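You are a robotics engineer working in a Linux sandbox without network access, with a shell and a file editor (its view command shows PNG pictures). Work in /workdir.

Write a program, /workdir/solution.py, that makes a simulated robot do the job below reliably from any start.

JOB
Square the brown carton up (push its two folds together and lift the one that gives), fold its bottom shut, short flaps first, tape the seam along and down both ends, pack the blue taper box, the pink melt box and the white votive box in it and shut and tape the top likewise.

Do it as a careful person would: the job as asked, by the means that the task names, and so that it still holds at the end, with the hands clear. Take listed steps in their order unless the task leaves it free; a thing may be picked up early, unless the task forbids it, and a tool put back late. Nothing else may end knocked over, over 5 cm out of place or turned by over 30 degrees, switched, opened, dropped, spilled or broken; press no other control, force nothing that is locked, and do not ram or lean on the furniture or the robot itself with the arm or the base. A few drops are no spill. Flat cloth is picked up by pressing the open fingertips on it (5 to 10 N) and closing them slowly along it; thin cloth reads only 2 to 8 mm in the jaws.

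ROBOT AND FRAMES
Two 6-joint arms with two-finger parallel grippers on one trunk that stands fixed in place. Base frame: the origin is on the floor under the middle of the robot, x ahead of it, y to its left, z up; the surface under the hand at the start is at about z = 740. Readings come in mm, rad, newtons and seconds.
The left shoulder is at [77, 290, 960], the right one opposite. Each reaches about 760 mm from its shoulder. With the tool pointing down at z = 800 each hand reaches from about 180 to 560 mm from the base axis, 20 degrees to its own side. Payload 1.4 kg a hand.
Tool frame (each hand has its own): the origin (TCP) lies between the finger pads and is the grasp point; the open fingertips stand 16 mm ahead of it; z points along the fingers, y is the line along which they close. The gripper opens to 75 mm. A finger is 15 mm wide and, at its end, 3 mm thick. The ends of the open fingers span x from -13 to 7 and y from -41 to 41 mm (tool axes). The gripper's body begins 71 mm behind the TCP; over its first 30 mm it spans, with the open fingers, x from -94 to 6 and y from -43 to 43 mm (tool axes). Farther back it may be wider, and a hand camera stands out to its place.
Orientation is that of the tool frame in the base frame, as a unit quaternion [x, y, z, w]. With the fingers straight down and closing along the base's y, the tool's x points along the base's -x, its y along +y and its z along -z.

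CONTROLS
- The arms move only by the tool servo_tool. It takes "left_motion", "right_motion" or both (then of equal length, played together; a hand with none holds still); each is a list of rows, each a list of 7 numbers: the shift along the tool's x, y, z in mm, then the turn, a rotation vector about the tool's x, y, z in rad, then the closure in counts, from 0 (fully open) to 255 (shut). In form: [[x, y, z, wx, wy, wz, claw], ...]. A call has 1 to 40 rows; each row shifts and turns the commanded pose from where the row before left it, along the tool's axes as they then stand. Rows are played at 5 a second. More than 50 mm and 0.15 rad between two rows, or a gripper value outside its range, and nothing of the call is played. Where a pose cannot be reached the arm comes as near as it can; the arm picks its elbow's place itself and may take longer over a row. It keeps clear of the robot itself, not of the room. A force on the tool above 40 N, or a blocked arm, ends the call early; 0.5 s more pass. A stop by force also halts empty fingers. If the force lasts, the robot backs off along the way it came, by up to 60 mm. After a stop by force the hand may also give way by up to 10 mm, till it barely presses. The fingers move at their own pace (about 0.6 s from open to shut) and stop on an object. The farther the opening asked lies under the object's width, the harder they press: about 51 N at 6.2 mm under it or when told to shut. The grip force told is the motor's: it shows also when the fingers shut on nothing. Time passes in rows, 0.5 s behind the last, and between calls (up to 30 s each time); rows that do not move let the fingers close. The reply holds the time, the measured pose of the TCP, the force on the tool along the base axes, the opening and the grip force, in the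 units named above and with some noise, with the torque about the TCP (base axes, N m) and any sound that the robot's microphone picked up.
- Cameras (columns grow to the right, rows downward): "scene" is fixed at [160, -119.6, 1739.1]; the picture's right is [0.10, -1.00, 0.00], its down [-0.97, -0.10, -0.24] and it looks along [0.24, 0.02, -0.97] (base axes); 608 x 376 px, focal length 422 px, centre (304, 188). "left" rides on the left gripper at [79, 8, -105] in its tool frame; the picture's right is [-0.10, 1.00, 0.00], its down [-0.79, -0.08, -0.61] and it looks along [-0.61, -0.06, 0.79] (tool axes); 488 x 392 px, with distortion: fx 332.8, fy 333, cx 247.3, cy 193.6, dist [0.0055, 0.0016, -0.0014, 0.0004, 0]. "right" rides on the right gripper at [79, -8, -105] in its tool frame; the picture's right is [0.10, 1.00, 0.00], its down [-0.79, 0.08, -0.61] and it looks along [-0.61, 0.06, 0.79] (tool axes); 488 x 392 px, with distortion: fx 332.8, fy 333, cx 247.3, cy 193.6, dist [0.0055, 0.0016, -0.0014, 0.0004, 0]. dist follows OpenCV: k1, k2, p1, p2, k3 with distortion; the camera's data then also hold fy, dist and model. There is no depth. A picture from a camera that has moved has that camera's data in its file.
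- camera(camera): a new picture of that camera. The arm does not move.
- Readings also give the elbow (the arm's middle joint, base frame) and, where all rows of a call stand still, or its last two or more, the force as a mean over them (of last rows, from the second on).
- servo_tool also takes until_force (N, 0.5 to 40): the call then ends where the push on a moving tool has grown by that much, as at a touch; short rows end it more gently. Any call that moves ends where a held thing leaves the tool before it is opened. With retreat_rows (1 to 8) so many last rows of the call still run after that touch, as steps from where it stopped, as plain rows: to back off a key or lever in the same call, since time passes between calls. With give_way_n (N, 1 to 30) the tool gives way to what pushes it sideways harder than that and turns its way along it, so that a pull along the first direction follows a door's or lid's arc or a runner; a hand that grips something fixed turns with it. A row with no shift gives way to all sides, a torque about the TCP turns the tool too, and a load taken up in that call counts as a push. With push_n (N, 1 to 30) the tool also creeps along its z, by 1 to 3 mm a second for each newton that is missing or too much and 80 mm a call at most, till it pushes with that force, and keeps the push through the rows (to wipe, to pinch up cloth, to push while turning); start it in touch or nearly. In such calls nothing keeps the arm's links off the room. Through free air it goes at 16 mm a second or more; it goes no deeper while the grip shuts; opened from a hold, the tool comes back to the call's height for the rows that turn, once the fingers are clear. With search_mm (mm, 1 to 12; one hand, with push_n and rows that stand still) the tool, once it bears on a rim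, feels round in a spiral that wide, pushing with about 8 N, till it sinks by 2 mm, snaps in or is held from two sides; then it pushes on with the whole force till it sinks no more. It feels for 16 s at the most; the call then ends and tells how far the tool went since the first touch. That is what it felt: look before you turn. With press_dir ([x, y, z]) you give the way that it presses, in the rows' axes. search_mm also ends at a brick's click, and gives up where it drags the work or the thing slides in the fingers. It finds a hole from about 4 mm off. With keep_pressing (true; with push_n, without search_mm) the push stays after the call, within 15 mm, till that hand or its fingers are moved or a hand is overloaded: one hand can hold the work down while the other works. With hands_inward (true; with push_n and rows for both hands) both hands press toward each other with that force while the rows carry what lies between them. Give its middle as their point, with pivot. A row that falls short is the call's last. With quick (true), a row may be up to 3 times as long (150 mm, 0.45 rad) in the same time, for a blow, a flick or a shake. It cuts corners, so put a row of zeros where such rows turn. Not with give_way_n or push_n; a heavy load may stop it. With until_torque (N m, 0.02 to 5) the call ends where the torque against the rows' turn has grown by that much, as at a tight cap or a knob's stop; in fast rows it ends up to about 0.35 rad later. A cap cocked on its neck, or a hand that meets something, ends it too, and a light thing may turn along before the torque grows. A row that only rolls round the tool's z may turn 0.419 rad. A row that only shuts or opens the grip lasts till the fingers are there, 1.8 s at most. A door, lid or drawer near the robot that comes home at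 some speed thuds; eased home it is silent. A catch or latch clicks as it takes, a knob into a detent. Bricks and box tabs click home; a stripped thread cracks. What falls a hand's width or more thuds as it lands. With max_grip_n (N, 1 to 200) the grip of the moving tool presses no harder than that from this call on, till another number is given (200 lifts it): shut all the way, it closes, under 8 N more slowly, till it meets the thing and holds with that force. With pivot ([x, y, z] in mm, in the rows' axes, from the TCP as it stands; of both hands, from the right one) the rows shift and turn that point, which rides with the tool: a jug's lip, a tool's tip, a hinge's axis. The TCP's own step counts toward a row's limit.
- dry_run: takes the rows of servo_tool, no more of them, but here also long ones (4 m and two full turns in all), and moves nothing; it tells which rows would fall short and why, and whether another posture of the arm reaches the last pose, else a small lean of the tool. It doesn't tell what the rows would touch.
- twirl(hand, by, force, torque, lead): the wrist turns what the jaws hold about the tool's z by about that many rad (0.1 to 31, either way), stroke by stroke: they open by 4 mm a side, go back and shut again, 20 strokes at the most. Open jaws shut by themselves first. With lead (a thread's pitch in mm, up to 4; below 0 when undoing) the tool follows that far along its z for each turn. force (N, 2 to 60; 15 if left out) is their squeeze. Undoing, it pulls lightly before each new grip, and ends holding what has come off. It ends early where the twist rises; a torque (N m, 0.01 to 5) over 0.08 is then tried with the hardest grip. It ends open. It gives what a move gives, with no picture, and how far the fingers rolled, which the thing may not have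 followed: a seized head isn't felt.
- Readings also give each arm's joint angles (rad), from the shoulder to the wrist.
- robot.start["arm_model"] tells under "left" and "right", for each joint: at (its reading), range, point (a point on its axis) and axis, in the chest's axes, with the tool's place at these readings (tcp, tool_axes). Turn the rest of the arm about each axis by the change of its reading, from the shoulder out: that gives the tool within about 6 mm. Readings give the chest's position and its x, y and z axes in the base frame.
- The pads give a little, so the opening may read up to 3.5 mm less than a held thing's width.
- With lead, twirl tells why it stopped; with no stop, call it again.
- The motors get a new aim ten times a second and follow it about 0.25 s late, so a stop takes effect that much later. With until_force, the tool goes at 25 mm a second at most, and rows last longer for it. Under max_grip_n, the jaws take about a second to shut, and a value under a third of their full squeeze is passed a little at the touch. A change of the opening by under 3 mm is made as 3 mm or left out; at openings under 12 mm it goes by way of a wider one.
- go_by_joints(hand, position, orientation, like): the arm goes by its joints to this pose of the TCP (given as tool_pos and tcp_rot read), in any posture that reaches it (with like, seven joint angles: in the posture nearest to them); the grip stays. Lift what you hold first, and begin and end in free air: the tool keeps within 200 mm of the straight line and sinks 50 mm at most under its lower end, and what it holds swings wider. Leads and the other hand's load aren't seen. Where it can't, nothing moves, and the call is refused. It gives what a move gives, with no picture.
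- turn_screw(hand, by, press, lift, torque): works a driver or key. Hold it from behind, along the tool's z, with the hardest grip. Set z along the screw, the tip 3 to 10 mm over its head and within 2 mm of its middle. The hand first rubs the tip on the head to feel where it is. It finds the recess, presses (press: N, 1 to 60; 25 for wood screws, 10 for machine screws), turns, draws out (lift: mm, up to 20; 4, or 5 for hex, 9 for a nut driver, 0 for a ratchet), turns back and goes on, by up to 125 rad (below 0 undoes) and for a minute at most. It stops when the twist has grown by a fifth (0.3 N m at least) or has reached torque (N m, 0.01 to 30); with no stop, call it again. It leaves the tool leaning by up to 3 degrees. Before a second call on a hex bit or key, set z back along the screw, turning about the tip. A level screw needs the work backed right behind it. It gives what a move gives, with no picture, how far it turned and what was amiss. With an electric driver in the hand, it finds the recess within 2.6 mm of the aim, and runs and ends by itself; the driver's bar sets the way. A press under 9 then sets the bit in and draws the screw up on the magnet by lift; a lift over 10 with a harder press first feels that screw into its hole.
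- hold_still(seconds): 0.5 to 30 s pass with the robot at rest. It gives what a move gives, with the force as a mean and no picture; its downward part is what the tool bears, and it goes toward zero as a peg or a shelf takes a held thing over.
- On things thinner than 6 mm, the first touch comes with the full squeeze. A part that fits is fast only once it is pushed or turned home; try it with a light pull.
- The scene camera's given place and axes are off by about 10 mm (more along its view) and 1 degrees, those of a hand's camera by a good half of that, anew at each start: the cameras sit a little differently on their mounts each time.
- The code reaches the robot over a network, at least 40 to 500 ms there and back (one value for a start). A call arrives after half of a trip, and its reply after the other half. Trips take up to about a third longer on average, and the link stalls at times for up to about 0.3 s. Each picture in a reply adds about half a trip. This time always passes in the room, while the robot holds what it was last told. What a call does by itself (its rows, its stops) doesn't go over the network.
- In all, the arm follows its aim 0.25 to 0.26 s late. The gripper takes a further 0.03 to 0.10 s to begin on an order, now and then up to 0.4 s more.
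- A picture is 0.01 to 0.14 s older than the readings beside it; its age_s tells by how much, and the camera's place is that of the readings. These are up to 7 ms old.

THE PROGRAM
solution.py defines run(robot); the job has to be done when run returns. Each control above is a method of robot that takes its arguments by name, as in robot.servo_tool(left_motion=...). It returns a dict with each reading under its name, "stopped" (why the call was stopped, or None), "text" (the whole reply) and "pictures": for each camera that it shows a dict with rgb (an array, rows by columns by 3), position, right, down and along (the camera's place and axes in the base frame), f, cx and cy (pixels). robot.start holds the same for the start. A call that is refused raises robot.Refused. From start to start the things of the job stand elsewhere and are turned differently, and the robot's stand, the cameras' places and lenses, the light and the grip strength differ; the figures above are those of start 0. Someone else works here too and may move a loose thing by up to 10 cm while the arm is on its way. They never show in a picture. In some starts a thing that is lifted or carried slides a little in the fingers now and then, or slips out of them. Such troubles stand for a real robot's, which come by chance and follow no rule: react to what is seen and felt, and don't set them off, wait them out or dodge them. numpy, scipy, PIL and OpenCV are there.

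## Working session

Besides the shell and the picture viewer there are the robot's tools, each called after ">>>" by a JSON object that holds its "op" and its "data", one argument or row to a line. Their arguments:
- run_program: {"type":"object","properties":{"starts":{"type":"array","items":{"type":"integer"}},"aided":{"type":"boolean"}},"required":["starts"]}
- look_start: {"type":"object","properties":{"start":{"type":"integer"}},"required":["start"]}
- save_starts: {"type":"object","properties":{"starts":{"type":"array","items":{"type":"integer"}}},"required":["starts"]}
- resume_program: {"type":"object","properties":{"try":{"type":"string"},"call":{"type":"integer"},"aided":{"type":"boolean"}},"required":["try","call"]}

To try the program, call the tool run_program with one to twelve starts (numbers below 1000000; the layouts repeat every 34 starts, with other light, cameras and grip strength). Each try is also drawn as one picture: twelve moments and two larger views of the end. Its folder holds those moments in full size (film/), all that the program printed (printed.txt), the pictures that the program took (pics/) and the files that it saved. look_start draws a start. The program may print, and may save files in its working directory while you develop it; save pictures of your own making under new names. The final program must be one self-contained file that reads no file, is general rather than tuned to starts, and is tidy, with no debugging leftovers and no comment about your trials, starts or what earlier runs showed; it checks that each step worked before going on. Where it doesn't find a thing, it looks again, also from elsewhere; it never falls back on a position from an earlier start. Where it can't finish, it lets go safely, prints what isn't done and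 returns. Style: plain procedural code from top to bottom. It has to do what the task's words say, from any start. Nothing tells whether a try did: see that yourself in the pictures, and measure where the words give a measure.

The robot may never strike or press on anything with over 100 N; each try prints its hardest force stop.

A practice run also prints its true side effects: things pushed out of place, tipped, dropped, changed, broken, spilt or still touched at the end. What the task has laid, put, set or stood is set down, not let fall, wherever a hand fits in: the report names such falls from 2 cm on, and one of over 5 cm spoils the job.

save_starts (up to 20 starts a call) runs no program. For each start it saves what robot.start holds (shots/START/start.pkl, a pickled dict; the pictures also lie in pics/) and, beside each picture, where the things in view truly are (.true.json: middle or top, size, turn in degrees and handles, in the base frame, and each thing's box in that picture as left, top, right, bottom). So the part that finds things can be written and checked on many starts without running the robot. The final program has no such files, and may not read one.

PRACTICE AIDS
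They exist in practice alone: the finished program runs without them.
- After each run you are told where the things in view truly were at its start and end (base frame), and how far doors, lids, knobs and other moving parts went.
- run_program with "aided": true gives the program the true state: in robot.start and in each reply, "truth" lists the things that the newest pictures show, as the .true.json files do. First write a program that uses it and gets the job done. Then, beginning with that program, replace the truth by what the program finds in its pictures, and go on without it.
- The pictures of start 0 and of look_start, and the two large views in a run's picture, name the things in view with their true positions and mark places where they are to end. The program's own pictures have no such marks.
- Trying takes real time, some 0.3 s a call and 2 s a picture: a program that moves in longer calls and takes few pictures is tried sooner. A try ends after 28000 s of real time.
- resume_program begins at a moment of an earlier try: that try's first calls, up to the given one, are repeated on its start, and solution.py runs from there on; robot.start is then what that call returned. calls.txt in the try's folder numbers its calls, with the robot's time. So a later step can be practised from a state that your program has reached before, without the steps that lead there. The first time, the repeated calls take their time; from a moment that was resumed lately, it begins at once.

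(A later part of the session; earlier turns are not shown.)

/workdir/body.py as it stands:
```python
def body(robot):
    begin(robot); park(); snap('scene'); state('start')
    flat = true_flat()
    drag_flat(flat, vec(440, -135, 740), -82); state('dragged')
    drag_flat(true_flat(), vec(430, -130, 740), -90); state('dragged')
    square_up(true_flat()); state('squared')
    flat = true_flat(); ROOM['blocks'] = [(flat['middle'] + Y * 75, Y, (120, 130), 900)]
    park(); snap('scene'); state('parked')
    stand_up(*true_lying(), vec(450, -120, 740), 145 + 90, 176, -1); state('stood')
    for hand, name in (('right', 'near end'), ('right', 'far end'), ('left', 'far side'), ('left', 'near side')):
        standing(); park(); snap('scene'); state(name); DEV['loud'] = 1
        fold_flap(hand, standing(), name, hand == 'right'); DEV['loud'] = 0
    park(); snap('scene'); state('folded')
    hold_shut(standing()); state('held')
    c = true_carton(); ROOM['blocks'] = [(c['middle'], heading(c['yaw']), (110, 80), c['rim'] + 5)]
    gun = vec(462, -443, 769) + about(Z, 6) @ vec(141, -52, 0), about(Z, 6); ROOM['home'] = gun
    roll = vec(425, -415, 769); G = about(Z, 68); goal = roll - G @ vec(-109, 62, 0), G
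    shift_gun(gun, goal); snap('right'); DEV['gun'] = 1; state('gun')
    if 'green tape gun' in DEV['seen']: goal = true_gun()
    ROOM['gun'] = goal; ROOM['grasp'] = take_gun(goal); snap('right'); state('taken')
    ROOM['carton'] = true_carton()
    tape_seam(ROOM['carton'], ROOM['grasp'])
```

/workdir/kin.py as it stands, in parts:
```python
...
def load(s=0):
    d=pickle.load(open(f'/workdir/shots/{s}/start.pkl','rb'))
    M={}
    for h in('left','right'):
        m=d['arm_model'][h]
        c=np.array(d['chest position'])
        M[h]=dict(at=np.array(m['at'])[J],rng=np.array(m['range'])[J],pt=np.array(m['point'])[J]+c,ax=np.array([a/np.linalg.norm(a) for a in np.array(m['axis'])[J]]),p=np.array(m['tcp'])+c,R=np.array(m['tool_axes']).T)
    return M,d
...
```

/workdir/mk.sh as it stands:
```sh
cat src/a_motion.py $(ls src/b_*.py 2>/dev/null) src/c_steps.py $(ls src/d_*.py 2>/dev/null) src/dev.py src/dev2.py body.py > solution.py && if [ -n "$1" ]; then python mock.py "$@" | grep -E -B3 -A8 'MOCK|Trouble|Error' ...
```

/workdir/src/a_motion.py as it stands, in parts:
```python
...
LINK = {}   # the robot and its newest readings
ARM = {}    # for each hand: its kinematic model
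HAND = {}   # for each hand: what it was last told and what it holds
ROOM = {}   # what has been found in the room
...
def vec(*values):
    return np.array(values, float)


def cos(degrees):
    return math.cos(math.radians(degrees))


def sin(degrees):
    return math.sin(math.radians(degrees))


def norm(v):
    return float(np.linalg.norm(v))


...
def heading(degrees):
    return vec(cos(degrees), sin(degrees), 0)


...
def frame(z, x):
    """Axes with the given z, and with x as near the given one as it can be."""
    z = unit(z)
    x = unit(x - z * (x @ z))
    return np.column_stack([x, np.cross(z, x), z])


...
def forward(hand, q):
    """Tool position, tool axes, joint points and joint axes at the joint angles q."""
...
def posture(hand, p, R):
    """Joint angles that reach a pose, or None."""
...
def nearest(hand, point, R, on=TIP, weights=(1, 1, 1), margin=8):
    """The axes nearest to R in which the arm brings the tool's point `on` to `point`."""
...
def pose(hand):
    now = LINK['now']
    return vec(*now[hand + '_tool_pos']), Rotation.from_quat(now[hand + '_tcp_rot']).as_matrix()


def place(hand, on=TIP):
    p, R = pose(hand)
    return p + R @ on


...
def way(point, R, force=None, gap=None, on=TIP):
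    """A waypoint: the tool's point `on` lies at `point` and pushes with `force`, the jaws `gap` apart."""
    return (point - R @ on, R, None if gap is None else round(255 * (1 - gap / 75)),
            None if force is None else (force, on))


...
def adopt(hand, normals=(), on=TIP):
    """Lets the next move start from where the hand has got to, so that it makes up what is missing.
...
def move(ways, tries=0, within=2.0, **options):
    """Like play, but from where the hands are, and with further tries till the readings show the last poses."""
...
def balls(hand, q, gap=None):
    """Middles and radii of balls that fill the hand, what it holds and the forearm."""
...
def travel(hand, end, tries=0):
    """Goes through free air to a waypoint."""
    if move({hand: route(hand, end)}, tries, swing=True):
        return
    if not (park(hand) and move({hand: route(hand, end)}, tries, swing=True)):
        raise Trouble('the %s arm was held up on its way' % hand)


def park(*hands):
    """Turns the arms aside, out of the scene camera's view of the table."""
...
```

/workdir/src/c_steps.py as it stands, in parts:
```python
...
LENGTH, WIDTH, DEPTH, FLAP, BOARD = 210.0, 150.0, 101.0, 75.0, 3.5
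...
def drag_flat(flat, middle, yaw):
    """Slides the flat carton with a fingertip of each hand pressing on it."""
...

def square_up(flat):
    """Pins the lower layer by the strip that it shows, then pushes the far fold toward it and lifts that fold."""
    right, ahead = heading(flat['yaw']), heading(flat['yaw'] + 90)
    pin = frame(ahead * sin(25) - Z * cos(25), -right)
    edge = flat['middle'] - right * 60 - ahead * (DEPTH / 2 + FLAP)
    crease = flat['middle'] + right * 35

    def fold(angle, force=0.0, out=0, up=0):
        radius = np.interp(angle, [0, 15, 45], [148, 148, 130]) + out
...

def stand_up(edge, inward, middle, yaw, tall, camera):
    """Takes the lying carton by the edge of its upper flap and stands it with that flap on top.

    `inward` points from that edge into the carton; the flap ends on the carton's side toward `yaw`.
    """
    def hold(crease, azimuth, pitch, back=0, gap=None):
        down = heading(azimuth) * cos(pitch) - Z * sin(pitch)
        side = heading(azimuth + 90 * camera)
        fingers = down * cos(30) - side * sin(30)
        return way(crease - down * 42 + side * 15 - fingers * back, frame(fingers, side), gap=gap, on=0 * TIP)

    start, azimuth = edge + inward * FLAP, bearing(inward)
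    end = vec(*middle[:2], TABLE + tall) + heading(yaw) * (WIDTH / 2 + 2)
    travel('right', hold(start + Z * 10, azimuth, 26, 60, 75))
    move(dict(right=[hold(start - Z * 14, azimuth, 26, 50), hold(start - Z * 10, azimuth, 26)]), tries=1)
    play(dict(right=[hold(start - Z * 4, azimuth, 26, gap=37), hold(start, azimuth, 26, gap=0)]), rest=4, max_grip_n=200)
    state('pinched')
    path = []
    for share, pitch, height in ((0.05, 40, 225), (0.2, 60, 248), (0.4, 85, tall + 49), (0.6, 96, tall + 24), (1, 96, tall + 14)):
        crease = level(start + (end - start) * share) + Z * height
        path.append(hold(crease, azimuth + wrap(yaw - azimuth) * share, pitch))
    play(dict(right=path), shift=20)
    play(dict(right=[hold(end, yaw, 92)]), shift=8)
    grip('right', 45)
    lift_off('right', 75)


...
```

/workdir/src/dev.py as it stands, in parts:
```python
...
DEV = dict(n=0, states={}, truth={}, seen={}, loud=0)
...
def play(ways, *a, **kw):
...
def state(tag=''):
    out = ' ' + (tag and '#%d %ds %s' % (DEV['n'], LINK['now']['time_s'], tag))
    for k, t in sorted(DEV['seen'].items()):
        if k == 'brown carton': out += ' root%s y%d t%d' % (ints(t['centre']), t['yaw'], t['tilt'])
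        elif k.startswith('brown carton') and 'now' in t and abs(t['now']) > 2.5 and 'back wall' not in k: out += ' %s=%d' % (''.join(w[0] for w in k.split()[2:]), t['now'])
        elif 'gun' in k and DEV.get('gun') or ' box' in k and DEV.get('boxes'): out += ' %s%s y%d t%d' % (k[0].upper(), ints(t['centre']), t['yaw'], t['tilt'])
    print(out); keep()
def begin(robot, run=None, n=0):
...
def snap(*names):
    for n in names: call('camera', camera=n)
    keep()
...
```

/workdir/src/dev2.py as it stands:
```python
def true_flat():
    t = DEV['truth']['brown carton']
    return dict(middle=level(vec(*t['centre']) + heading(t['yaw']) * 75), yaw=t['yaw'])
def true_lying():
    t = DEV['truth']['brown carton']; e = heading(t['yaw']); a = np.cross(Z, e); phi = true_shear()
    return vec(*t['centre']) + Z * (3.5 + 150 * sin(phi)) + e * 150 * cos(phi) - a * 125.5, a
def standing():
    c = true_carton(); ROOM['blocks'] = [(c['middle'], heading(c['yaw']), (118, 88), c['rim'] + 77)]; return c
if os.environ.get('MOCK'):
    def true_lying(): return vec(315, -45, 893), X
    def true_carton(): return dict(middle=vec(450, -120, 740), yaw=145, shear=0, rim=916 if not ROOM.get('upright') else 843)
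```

View /workdir/runs/053_start28/film.png

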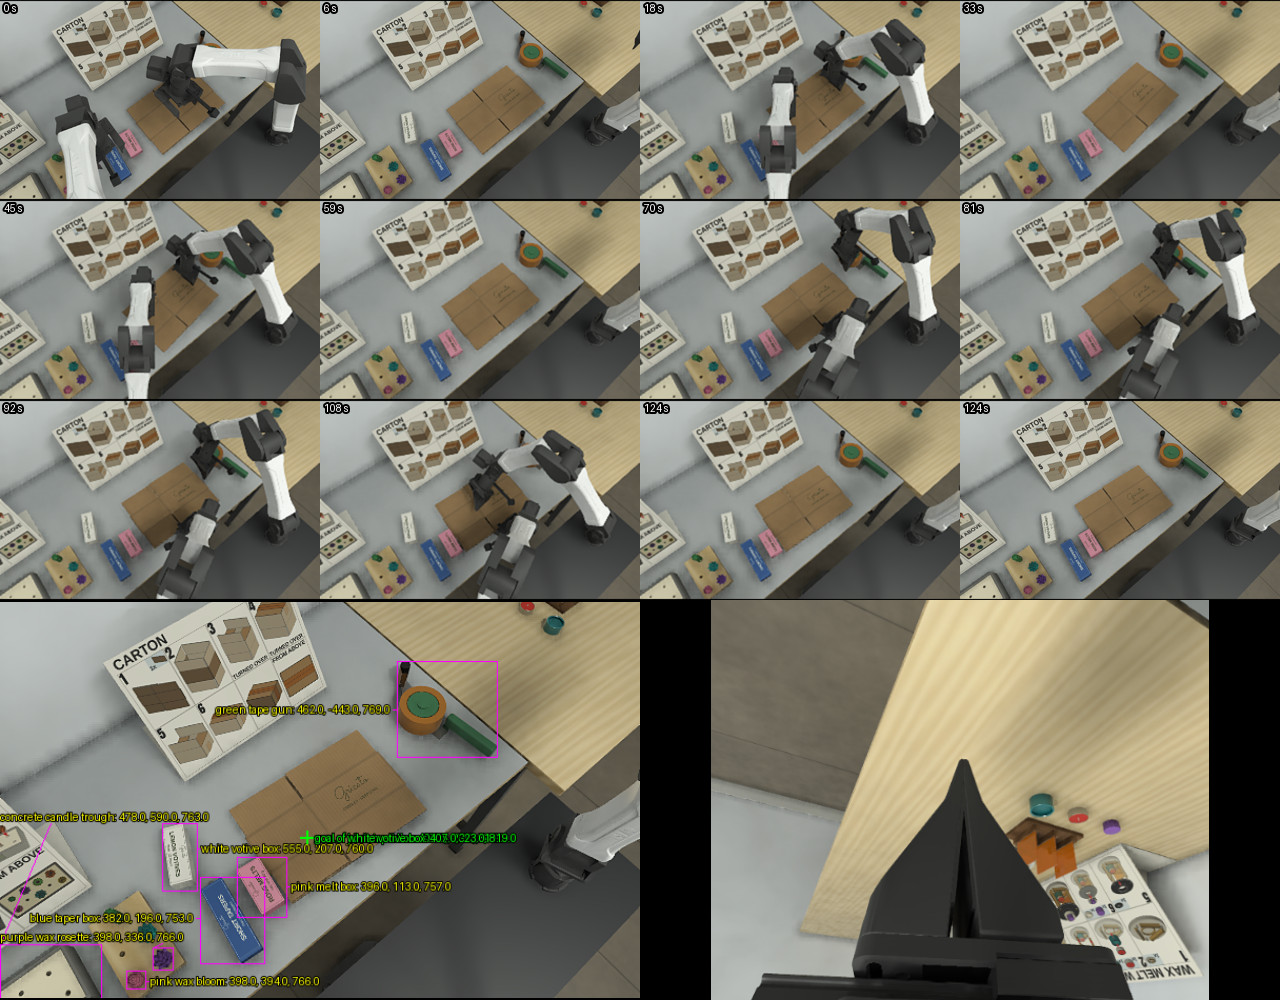

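```bash
cd /workdir
python - <<'EOF'
s=open('/workdir/src/c_steps.py').read()
a=s.index('def square_up'); b=s.index('def stand_up')
s=s[:a]+'''def square_up(flat, tilt=40, rise=5):
    """Holds the lower layer down with a fingertip, pushes the far fold toward the other and lifts it."""
    right, ahead = heading(flat['yaw']), heading(flat['yaw'] + 90)
    pin = frame(ahead * sin(tilt) - Z * cos(tilt), -right)
    edge = flat['middle'] - right * 13 - ahead * (DEPTH / 2 + FLAP)
    crease = flat['middle'] + right * 35 - ahead * 25
    spot = flat['middle'] - right * 13 + ahead * 70
    down = nearest('right', spot, frame(-Z, right))

    def fold(angle, force=0.0, out=0, up=0):
        radius = np.interp(angle, [0, 15, 45], [148, 148, 130]) + out
        lean = np.interp(angle, [0, 15, 60], [20, 20, 50])
        point = crease + right * radius * cos(angle) + Z * (radius * sin(angle) + up)
        return way(point, frame(-right * sin(lean) - Z * cos(lean), -ahead), -right * force, 0)

    travel('right', way(spot + Z * 45, down, gap=0))
    travel('left', way(edge - ahead * 16 + Z * 50, pin, gap=0))
    move(dict(left=[way(edge - ahead * 16 + Z * 15, pin)], right=[way(spot + Z * 18, down)]), tries=1)
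    play(dict(left=[way(edge - ahead * 16, pin)] + [way(edge - ahead * 16 - Z * 2, pin, -Z * 2)],
              right=[way(spot + Z * 12, down, -Z * 4), way(spot + Z * 12, down, -Z * 12)]), shift=6)
    edge = vec(*edge[:2], place('left')[2]); print(edge); snap('left')
    for reach, up, force in ((-6, 0, -Z * 1.5), (0, 0, ahead * 2 - Z), (4, rise / 2, ahead * 3), (8, rise, ahead * 3), (11, rise, ahead * 3)):
        adopt('left', [ahead, Z] if reach > -6 else [Z])
        play(dict(left=[way(edge + ahead * reach + Z * up, pin, force)]), shift=3)
        print('    ', reach, (place('left') - edge) @ ahead, (place('left') - edge)[2]); snap('left')
    point = place('left')
    adopt('left')
    play(dict(left=[way(point, pin, -Z * 6), way(point, pin, -Z * 12)]), shift=3)
    print('    pressed', (place('left') - edge) @ ahead, (place('left') - edge)[2]); snap('left')
    move(dict(right=[way(spot + Z * 40, down)]))
    travel('right', fold(0, out=17, up=45))
    move(dict(right=[fold(0, out=17, up=12)]), tries=1)
    play(dict(right=[fold(0, out=17, up=-2)]), shift=8)
    play(dict(right=[fold(angle, 3.5) for angle in (0, 0, 4, 8, 16)] + [fold(25, 3), fold(35, 2), fold(45, 1)]), shift=6)
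    play(dict(right=[fold(angle) for angle in range(50, 159, 6)]), shift=12); snap('scene')
    play(dict(right=[fold(angle) for angle in range(150, 59, -10)]), shift=15)
    (p, R), (q, Q) = pose('left'), pose('right')
    move(dict(left=[(p + Z * 12, R), (p + Z * 25 - ahead * 22, R), (p + Z * 90 - ahead * 30 - right * 60, R)],
              right=[(q + right * 20 + Z * 10, Q), (q + right * 40 + Z * 30, Q), (q + right * 60 + Z * 50, Q)]))


'''+s[b:]
open('/workdir/src/c_steps.py','w').write(s)
s=open('/workdir/body.py').read()
open('/workdir/body_full.py','w').write(s)
open('/workdir/body.py','w').write('''def body(robot):
    begin(robot); park(); snap('scene')
    drag_flat(true_flat(), vec(440, -125, 740), -90); state('dragged'); DEV['loud'] = 1
    square_up(true_flat()); state('squared')
''')
EOF
cat > off.py <<'EOF'
"""offline use of the sources"""
import pickle,glob,os
os.environ['MOCK']='1'
for f in sorted(glob.glob('/workdir/src/[a-d]_*.py'))+['/workdir/src/dev.py','/workdir/src/dev2.py']: exec(open(f).read())
class Rb: start=pickle.load(open('/workdir/shots/18/start.pkl','rb'))
begin(Rb)
def states(run): return pickle.load(open(glob.glob('/workdir/runs/%s*'%run)[0]+'/states.pkl','rb'))['states']
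def at_call(run,n):
    st=states(run); H,room,now,DEV['truth']=pickle.loads(st[max(k for k in st if k<=n)]); DEV['seen']=DEV['truth']
    HAND.update(H); ROOM.update(room); LINK['now']=now
def whole(h,q,gap=None):
    P,r=balls(h,q,gap); pts=forward(h,q)[2]
    return np.vstack([P,[pts[1]+(pts[2]-pts[1])*t for t in (0,0.33,0.66,1)]]),np.r_[r,[50]*4]
def apart(A,B): return (np.linalg.norm(A[0][:,None]-B[0][None],axis=2)-A[1][:,None]-B[1][None]).min()
def margin(h,q):
    rng=ARM[h]['range']; return np.degrees(np.minimum(q-rng[:,0]-[0,0,0.35,0,0,0],rng[:,1]-q)).min()
EOF
python - <<'EOF'
exec(open('/workdir/off.py').read())
for mx,my in ((440,-125),(420,-200),(455,-60),(520,-200),(520,-60)):
  for t in (30,40,45):
    m=vec(mx,my,740); pin=frame(X*sin(t)-Z*cos(t),Y); q=posture('left',*way(m+Y*13-X*141,pin)[:2])
    sp=m+Y*13+X*70; R=nearest('right',sp,frame(-Z,-Y)); q2=posture('right',*way(sp,R)[:2])
    if q is None: print(mx,my,t,'no'); continue
    P,r=balls('left',q,0); d=np.linalg.norm(np.maximum(np.c_[P[:,0]-160,P[:,2]-870],0),axis=1)-r
    print(mx,my,t,'margin %d shelf %d apart %d'%(margin('left',q),d.min(),apart(whole('left',q,0),whole('right',q2,0))))
EOF
sh mk.sh 18
```

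```text
440 -125 30 margin 52 shelf 10 apart 3
440 -125 40 margin 49 shelf -21 apart 24
440 -125 45 margin 44 shelf -37 apart 36
420 -200 30 margin 4 shelf -4 apart -18
420 -200 40 margin 14 shelf -32 apart -14
420 -200 45 margin 17 shelf -43 apart -7
455 -60 30 margin 60 shelf 23 apart 16
455 -60 40 margin 50 shelf -8 apart 27
455 -60 45 margin 45 shelf -22 apart 37
520 -200 30 no
520 -200 40 no
520 -200 45 margin -8 shelf 34 apart -30
520 -60 30 margin 62 shelf 84 apart -5
520 -60 40 margin 53 shelf 55 apart 11
520 -60 45 margin 48 shelf 42 apart 23
#35 R (403,-230,853) e(0,0,0) r(0,0,0) F(0,0,0) w0  root(428,-55,742) y-90 t0
#36 L (265,-50,792) e(0,-6,27) r(0,-7,0) F(0,0,0) w0 R (403,-290,903) e(0,0,0) r(0,0,0) F(0,0,0) w0  root(428,-55,742) y-90 t0
 #36 85s squared root(428,-55,742) y-90 t0
MOCK END, time 86
```

```bash
cd /workdir && ls && cat mk.sh && cat body.py && wc -l src/*.py
```

```text
body.py
body_full.py
cam.py
kin.py
lay.py
lib0.py
lib1.py
mk.sh
mock.py
mont.py
off.py
old
pics
runs
shots
show.py
solution.py
src
start0
t4.py
tv.py
view
cat src/a_motion.py $(ls src/b_*.py 2>/dev/null) src/c_steps.py $(ls src/d_*.py 2>/dev/null) src/dev.py src/dev2.py body.py > solution.py && if [ -n "$1" ]; then python mock.py "$@" | grep -E -B3 -A8 'MOCK|Trouble|Error' | cut -c1-200 | tail -${T:-14}; fi
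def body(robot):
    begin(robot); park(); snap('scene')
    drag_flat(true_flat(), vec(440, -125, 740), -90); state('dragged'); DEV['loud'] = 1
    square_up(true_flat()); state('squared')
  428 src/a_motion.py
  257 src/c_steps.py
   70 src/dev.py
   11 src/dev2.py
  766 total
```

```bash
cd /workdir && cat src/a_motion.py
```

```text
"""Squares up a carton, tapes its bottom, packs three boxes into it and tapes its top.

Lengths are in mm, angles in degrees (joint readings in rad) and forces in newtons.
"""
import math

import cv2
import numpy as np
from scipy.optimize import least_squares
from scipy.spatial.transform import Rotation

HANDS = ('left', 'right')
X, Y, Z = np.eye(3)
TABLE = 740.0

LINK = {}   # the robot and its newest readings
ARM = {}    # for each hand: its kinematic model
HAND = {}   # for each hand: what it was last told and what it holds
ROOM = {}   # what has been found in the room


class Trouble(Exception):
    """A step did not work."""


# ---------------------------------------------------------------- geometry

def vec(*values):
    return np.array(values, float)


def cos(degrees):
    return math.cos(math.radians(degrees))


def sin(degrees):
    return math.sin(math.radians(degrees))


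def norm(v):
    return float(np.linalg.norm(v))


def unit(v):
    return np.asarray(v, float) / norm(v)


def level(point):
    """The place on the table under a point."""
    return vec(point[0], point[1], TABLE)


def heading(degrees):
    return vec(cos(degrees), sin(degrees), 0)


def bearing(v):
    return math.degrees(math.atan2(v[1], v[0]))


def wrap(degrees, period=360):
    return (degrees + period / 2) % period - period / 2


def frame(z, x):
    """Axes with the given z, and with x as near the given one as it can be."""
    z = unit(z)
    x = unit(x - z * (x @ z))
    return np.column_stack([x, np.cross(z, x), z])


def matrix(turn):
    return cv2.Rodrigues(np.asarray(turn, float))[0]


def rotvec(R):
    return Rotation.from_matrix(R).as_rotvec()


def about(axis, degrees):
    return matrix(unit(axis) * math.radians(degrees))


def between(a, b, share):
    return a[0] + (b[0] - a[0]) * share, a[1] @ matrix(rotvec(a[1].T @ b[1]) * share)


def steps(a, b, shift, turn):
    """How many steps of at most this shift and turn (rad) lead from one pose to another."""
    return max(1, math.ceil(max(norm(a[0] - b[0]) / shift, norm(rotvec(a[1].T @ b[1])) / turn) - 1e-6))


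# ---------------------------------------------------------------- kinematics

JOINTS = [0, 1, 3, 4, 5, 6]
TIP = vec(-3, 0, 16)                                      # middle of the fingertips, tool frame
FRICTION = np.radians([0.4, 1.0, 1.05, 1.3, 1.0, 0.85])   # how far each joint trails its command
STIFFNESS = vec(80, 80, 80, 10, 10, 10)                   # N m / rad


def load_arms(start):
    chest = vec(*start['chest position'])
    for hand in HANDS:
        model = start['arm_model'][hand]
        ARM[hand] = dict(at=np.array(model['at'])[JOINTS], range=np.array(model['range'])[JOINTS],
                         points=np.array(model['point'])[JOINTS] + chest,
                         axes=np.array([unit(a) for a in np.array(model['axis'])[JOINTS]]),
                         p=vec(*model['tcp']) + chest, R=np.array(model['tool_axes']).T)
        HAND[hand] = dict(trail=np.zeros(6), claw=0, push=None, load=None, held=[])
        adopt(hand)


def forward(hand, q):
    """Tool position, tool axes, joint points and joint axes at the joint angles q."""
    arm = ARM[hand]
    R, shift, points, axes = np.eye(3), np.zeros(3), [], []
    for point, axis, angle in zip(arm['points'], arm['axes'], q - arm['at']):
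        points.append(R @ point + shift)
        axes.append(R @ axis)
        R = R @ matrix(axis * angle)
        shift = points[-1] - R @ point
    return R @ arm['p'] + shift, R @ arm['R'], np.array(points), np.array(axes)


def inverse(hand, p, R, q, rounds=40):
    """Joint angles near q that reach a pose, and by how much they miss it."""
    low, high = ARM[hand]['range'].T
    for _ in range(rounds):
        now, axes_now, points, axes = forward(hand, q)
        miss = np.r_[p - now, 200 * rotvec(R @ axes_now.T)]
        if norm(miss) < 0.1:
            break
        slope = np.vstack([np.cross(axes, now - points).T, 200 * axes.T])
        change = np.linalg.solve(slope.T @ slope + 30 * np.eye(6), slope.T @ miss)
        q = np.clip(q + change * min(1, 0.4 / np.abs(change).max()), low + 0.02, high - 0.02)
    return q, norm(miss)


def shoulder(hand):
    return ARM[hand]['points'][0]


def facing(hand, p, roll=0.0):
    """Joint angles with the arm turned toward a point and the hand pointing down."""
    turn = math.radians(bearing(p - shoulder(hand))) * ARM[hand]['axes'][0][2]
    return vec(turn, 0.4, 1.4, 1.0, math.pi / 2, roll)


def posture(hand, p, R):
    """Joint angles that reach a pose, or None."""
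    for roll in (0, -1.5, 1.5):
        q, miss = inverse(hand, p, R, facing(hand, p, roll), 30)
        if miss < 1:
            return q
    return None


def nearest(hand, point, R, on=TIP, weights=(1, 1, 1), margin=8):
    """The axes nearest to R in which the arm brings the tool's point `on` to `point`."""
    low, high = ARM[hand]['range'].T
    low, high = low + np.radians(margin + vec(0, 0, 14, 0, 0, 0)), high - math.radians(margin)
    weigh = 40 * np.diag(weights) @ R.T

    def miss(q):
        p, axes = forward(hand, q)[:2]
        return np.r_[p + axes @ on - point, weigh @ rotvec(axes @ R.T)]

    def slope(q):
        p, tool_axes, points, axes = forward(hand, q)
        return np.vstack([np.cross(axes, p + tool_axes @ on - points).T, weigh @ axes.T])

    fit = least_squares(miss, facing(hand, point), slope, (low, high), xtol=1e-3, ftol=1e-4, max_nfev=60)
    return forward(hand, fit.x)[1]


# ---------------------------------------------------------------- motion

def call(control, **arguments):
    reply = getattr(LINK['robot'], control)(**arguments)
    if 'left_tool_pos' in reply:
        LINK['now'] = reply
    return reply


def joints(hand):
    return np.array(LINK['now'][hand + '_joint angles'])[JOINTS]


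def pose(hand):
    now = LINK['now']
    return vec(*now[hand + '_tool_pos']), Rotation.from_quat(now[hand + '_tcp_rot']).as_matrix()


def place(hand, on=TIP):
    p, R = pose(hand)
    return p + R @ on


def opening(hand):
    return LINK['now'][hand + '_gripper_width']


def way(point, R, force=None, gap=None, on=TIP):
    """A waypoint: the tool's point `on` lies at `point` and pushes with `force`, the jaws `gap` apart."""
    return (point - R @ on, R, None if gap is None else round(255 * (1 - gap / 75)),
            None if force is None else (force, on))


def command(hand, q, trail, push):
    """The pose to ask for so that the soft joints come to q and the tool pushes as wanted."""
    p, R, points, axes = forward(hand, q)
    torque = np.zeros(6)
    for burden in (HAND[hand]['load'], push):
        if burden is not None:
            torque += np.cross(axes, p + R @ burden[1] - points) @ burden[0] / 1000
    low, high = ARM[hand]['range'].T
    return forward(hand, np.clip(q + FRICTION * trail + torque / STIFFNESS, low + 0.005, high - 0.005))[:2]


def adopt(hand, normals=(), on=TIP):
    """Lets the next move start from where the hand has got to, so that it makes up what is missing.

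    Along the normals of what the point `on` presses against, the aim stays, and so does the force.
    """
    state = HAND[hand]
    p, R = pose(hand)
    for normal in normals:
        p = p + normal * (normal @ (state['goal'][0] + state['goal'][1] @ on - p - R @ on))
    state['q'] = inverse(hand, p, R, joints(hand))[0]
    state['goal'] = p, R
    state['aim'] = command(hand, state['q'], state['trail'], state['push'])


def blend(a, b, share):
    if a is None and b is None:
        return None
    a, b = a or (0 * b[0], b[1]), b or (0 * a[0], a[1])
    return a[0] + (b[0] - a[0]) * share, a[1] + (b[1] - a[1]) * share


def plan(ways, shift, turn, swing):
    """The states that the hands pass through, one for each row."""
    states = {hand: [dict(HAND[hand])] for hand in ways}
    for index in range(len(next(iter(ways.values())))):
        starts = {hand: states[hand][-1] for hand in ways}
        ends = {hand: (*ways[hand][index], None, None)[:4] for hand in ways}
        count = max(steps(starts[hand]['goal'], ends[hand], shift, turn) for hand in ways)
        if swing:
            arcs = {hand: posture(hand, *ends[hand][:2]) for hand in ways}
            if any(q is None for q in arcs.values()):
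                raise Trouble('a pose is out of reach')
            count = max(count, *(int(np.abs(arcs[hand] - starts[hand]['q']).max() / (1.3 * turn)) for hand in ways))
        for share in np.arange(1, count + 1) / count:
            news = {}
            for hand in ways:
                start, last, (_, _, claw, push) = starts[hand], states[hand][-1], ends[hand]
                if swing:
                    goal = forward(hand, start['q'] + (arcs[hand] - start['q']) * share)[:2]
                else:
                    goal = between(start['goal'], ends[hand], share)
                q, miss = inverse(hand, *goal, last['q'])
                if miss > 20:
                    raise Trouble('a pose is out of reach')
                trail = np.clip(last['trail'] + (q - last['q']) / 0.003, -1, 1)
                push = blend(start['push'], push, share)
                news[hand] = dict(last, goal=goal, q=q, trail=trail, push=push, aim=command(hand, q, trail, push),
                                  claw=start['claw'] if claw is None else claw)
            parts = max(steps(states[hand][-1]['aim'], news[hand]['aim'], 48, 0.145) for hand in ways)
            for hand, new in news.items():
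                aim = states[hand][-1]['aim']
                states[hand] += [dict(new, aim=between(aim, new['aim'], (k + 1) / parts)) for k in range(parts)]
    return states


def row(a, b, claw):
    return [*(a[1].T @ (b[0] - a[0])).tolist(), *rotvec(a[1].T @ b[1]).tolist(), claw]


def play(ways, shift=30, turn=0.11, rest=1, swing=False, **options):
    """Plays each hand's waypoints, in straight lines or (swing) by the joints. True if it got through."""
    states = plan(ways, shift, turn, swing)
    for hand in ways:
        states[hand] += states[hand][-1:] * rest
    for first in range(0, len(states[hand]) - 1, 40):
        parts = {hand: states[hand][first:first + 41] for hand in ways}
        rows = {hand + '_motion': [row(a['aim'], b['aim'], b['claw']) for a, b in zip(part, part[1:])]
                for hand, part in parts.items()}
        reply = call('servo_tool', **rows, **options)
        for hand, part in parts.items():
            HAND[hand] = dict(part[-1])
        if reply['stopped'] or 'out of reach' in reply['text']:
            for hand in ways:
                if 'is now the measured' in reply['text']:
                    HAND[hand].update(trail=np.zeros(6), push=None)
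                adopt(hand)
            return False
    return True


def move(ways, tries=0, within=2.0, **options):
    """Like play, but from where the hands are, and with further tries till the readings show the last poses."""
    for _ in range(tries + 1):
        for hand in ways:
            adopt(hand)
        if not play(ways, **options):
            return False
        options['swing'] = False
        ways = {hand: path[-1:] for hand, path in ways.items() if steps(pose(hand), path[-1], within, within / 100) > 1}
        if not ways:
            break
    return True


def grip(hand, gap, force=200):
    """Works the jaws in place and gives their opening."""
    state = HAND[hand]
    state['claw'] = round(255 * (1 - gap / 75))
    call('servo_tool', **{hand + '_motion': [[0] * 6 + [state['claw']]] * 3}, max_grip_n=force)
    return opening(hand)


def creep(hand, point, R, within=1.0, tries=5):
    """Brings the fingertips onto a point by the readings, in steps smaller than the joints' friction."""
    state = HAND[hand]
    for _ in range(tries):
        if norm(place(hand) - point) < within:
            break
        q = joints(hand)
        change = inverse(hand, point - R @ TIP, R, q)[0] - inverse(hand, *pose(hand), q)[0]
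        change[np.abs(change) < np.radians([0.08, 0.08, 0.08, 0.15, 0.15, 0.4])] = 0
        trail = np.where(change == 0, state['trail'], state['trail'] + 0.7 * (np.sign(change) - state['trail']))
        a, b = command(hand, q, state['trail'], None), command(hand, q + 0.9 * change, trail, None)
        path = [a, between(a, b, 0.5), b, b]
        call('servo_tool', **{hand + '_motion': [row(u, v, state['claw']) for u, v in zip(path, path[1:])]})
        moved = (joints(hand) - q) * np.sign(change) > np.maximum(0.25 * np.abs(change), np.radians(0.06))
        state['trail'] = np.where(moved, np.sign(change), np.clip(trail + 0.9 * change / FRICTION, -1, 1))
        adopt(hand)


# ---------------------------------------------------------------- ways through free air

FINGER = [(-3, 0, 8, 10), (-15, 3, -20, 22), (-15, 12, -55, 25), (-50, 12, -60, 25), (-80, 15, -62, 20)]
PALM = [(-44, 0, -110, 45), (-44, 0, -170, 45), (40, 0, -120, 12), (93, 0, -118, 22)]


def balls(hand, q, gap=None):
    """Middles and radii of balls that fill the hand, what it holds and the forearm."""
    p, R, points, _ = forward(hand, q)
    half = (75 * (1 - HAND[hand]['claw'] / 255) if gap is None else gap) / 2
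    fingers = [(x, side * (half + y), z, r) for side in (-1, 1) for x, y, z, r in FINGER]
    tool = np.array(fingers + PALM + HAND[hand]['held'], float)
    forearm = [points[2] + (points[3] - points[2]) * share for share in (0.3, 0.55, 0.8, 1)] + [points[4]]
    return np.vstack([p + tool[:, :3] @ R.T, forearm]), np.r_[tool[:, 3], [45] * 5]


def clearance(hand, q, gap=None):
    """How far the arm stays from the table, the robot's shelf and the carton."""
    middles, radii = balls(hand, q, gap)
    room = middles[:, 2] - TABLE
    for middle, along, half, top in [(vec(60, 0, 0), X, (100, 500), 870), *ROOM.get('blocks', [])]:
        offset = middles - middle
        out = np.column_stack([np.abs(offset @ along) - half[0], np.abs(offset @ np.cross(Z, along)) - half[1],
                               middles[:, 2] - top])
        room = np.minimum(room, np.linalg.norm(np.maximum(out, 0), axis=1) + np.minimum(out.max(axis=1), 0))
    return (room - radii).min()


def raised(hand, q, rise):
    """Joint angles that hold the tool higher up, turned as little as may be."""
    p, R = forward(hand, q)[:2]
    up, miss = inverse(hand, p + Z * rise, R, q, 15)
    if miss < 1 and up[2] > min(q[2], 0.6) - 0.01 and abs(up[3]) < max(1.42, abs(q[3]) + 0.01):
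        return up
    up = q.copy()
    for _ in range(12):
        now, _, points, axes = forward(hand, up)
        slope = np.cross(axes, now - points).T[:, :3]
        up[:3] += 0.7 * np.linalg.solve(slope.T @ slope + 100 * np.eye(3), slope.T @ (p + Z * rise - now))
        up[2] = max(up[2], min(q[2], 0.6))
    low, high = ARM[hand]['range'].T
    return np.clip(up, low + 0.05, high - 0.05)


def route(hand, end):
    """Waypoints that lead up, over and down to a pose."""
    first, last = joints(hand), posture(hand, *end[:2])
    if last is None:
        raise Trouble('a pose is out of reach')
    rises = range(0, 281, 40)
    ups, downs = ({rise: raised(hand, q, rise) for rise in rises} for q in (first, last))
    spare = [clearance(hand, q) - 3 for q in (first, last)]
    low = [forward(hand, q)[0][2] - 3 for q in (first, last)]
    best = None
    for up, down in sorted(((a, b) for a in rises for b in rises), key=sum):
        worst = 0
        for share in np.linspace(0, 1, 17):
            q = ups[up] + (downs[down] - ups[up]) * share
            need = min(25, spare[0] + 100 * share + up, spare[1] + 100 * (1 - share) + down)
            height = min(TABLE + 130, low[0] + 900 * share + up, low[1] + 900 * (1 - share) + down)
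            worst = min(worst, clearance(hand, q) - need, forward(hand, q)[0][2] - height)
            if best is not None and worst <= best[0]:
                break
        if best is None or worst > best[0]:
            best = worst, [forward(hand, q)[:2] for q, rise in ((ups[up], up), (downs[down], down)) if rise]
        if worst >= 0:
            break
    return best[1] + [end]


def travel(hand, end, tries=0):
    """Goes through free air to a waypoint."""
    if move({hand: route(hand, end)}, tries, swing=True):
        return
    if not (park(hand) and move({hand: route(hand, end)}, tries, swing=True)):
        raise Trouble('the %s arm was held up on its way' % hand)


def park(*hands):
    """Turns the arms aside, out of the scene camera's view of the table."""
    ways = {}
    for hand in hands or HANDS:
        out = heading(70 if hand == 'left' else -70)
        end = level(shoulder(hand)) + out * 290 + Z * 300, frame(out * sin(20) - Z * cos(20), -out)
        if norm(pose(hand)[0] - end[0]) > 40:
            ways[hand] = route(hand, end)
    count = max(map(len, ways.values()), default=0)
    return not ways or move({hand: path + path[-1:] * (count - len(path)) for hand, path in ways.items()},
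                            shift=45, turn=0.13, rest=0, swing=True)
```

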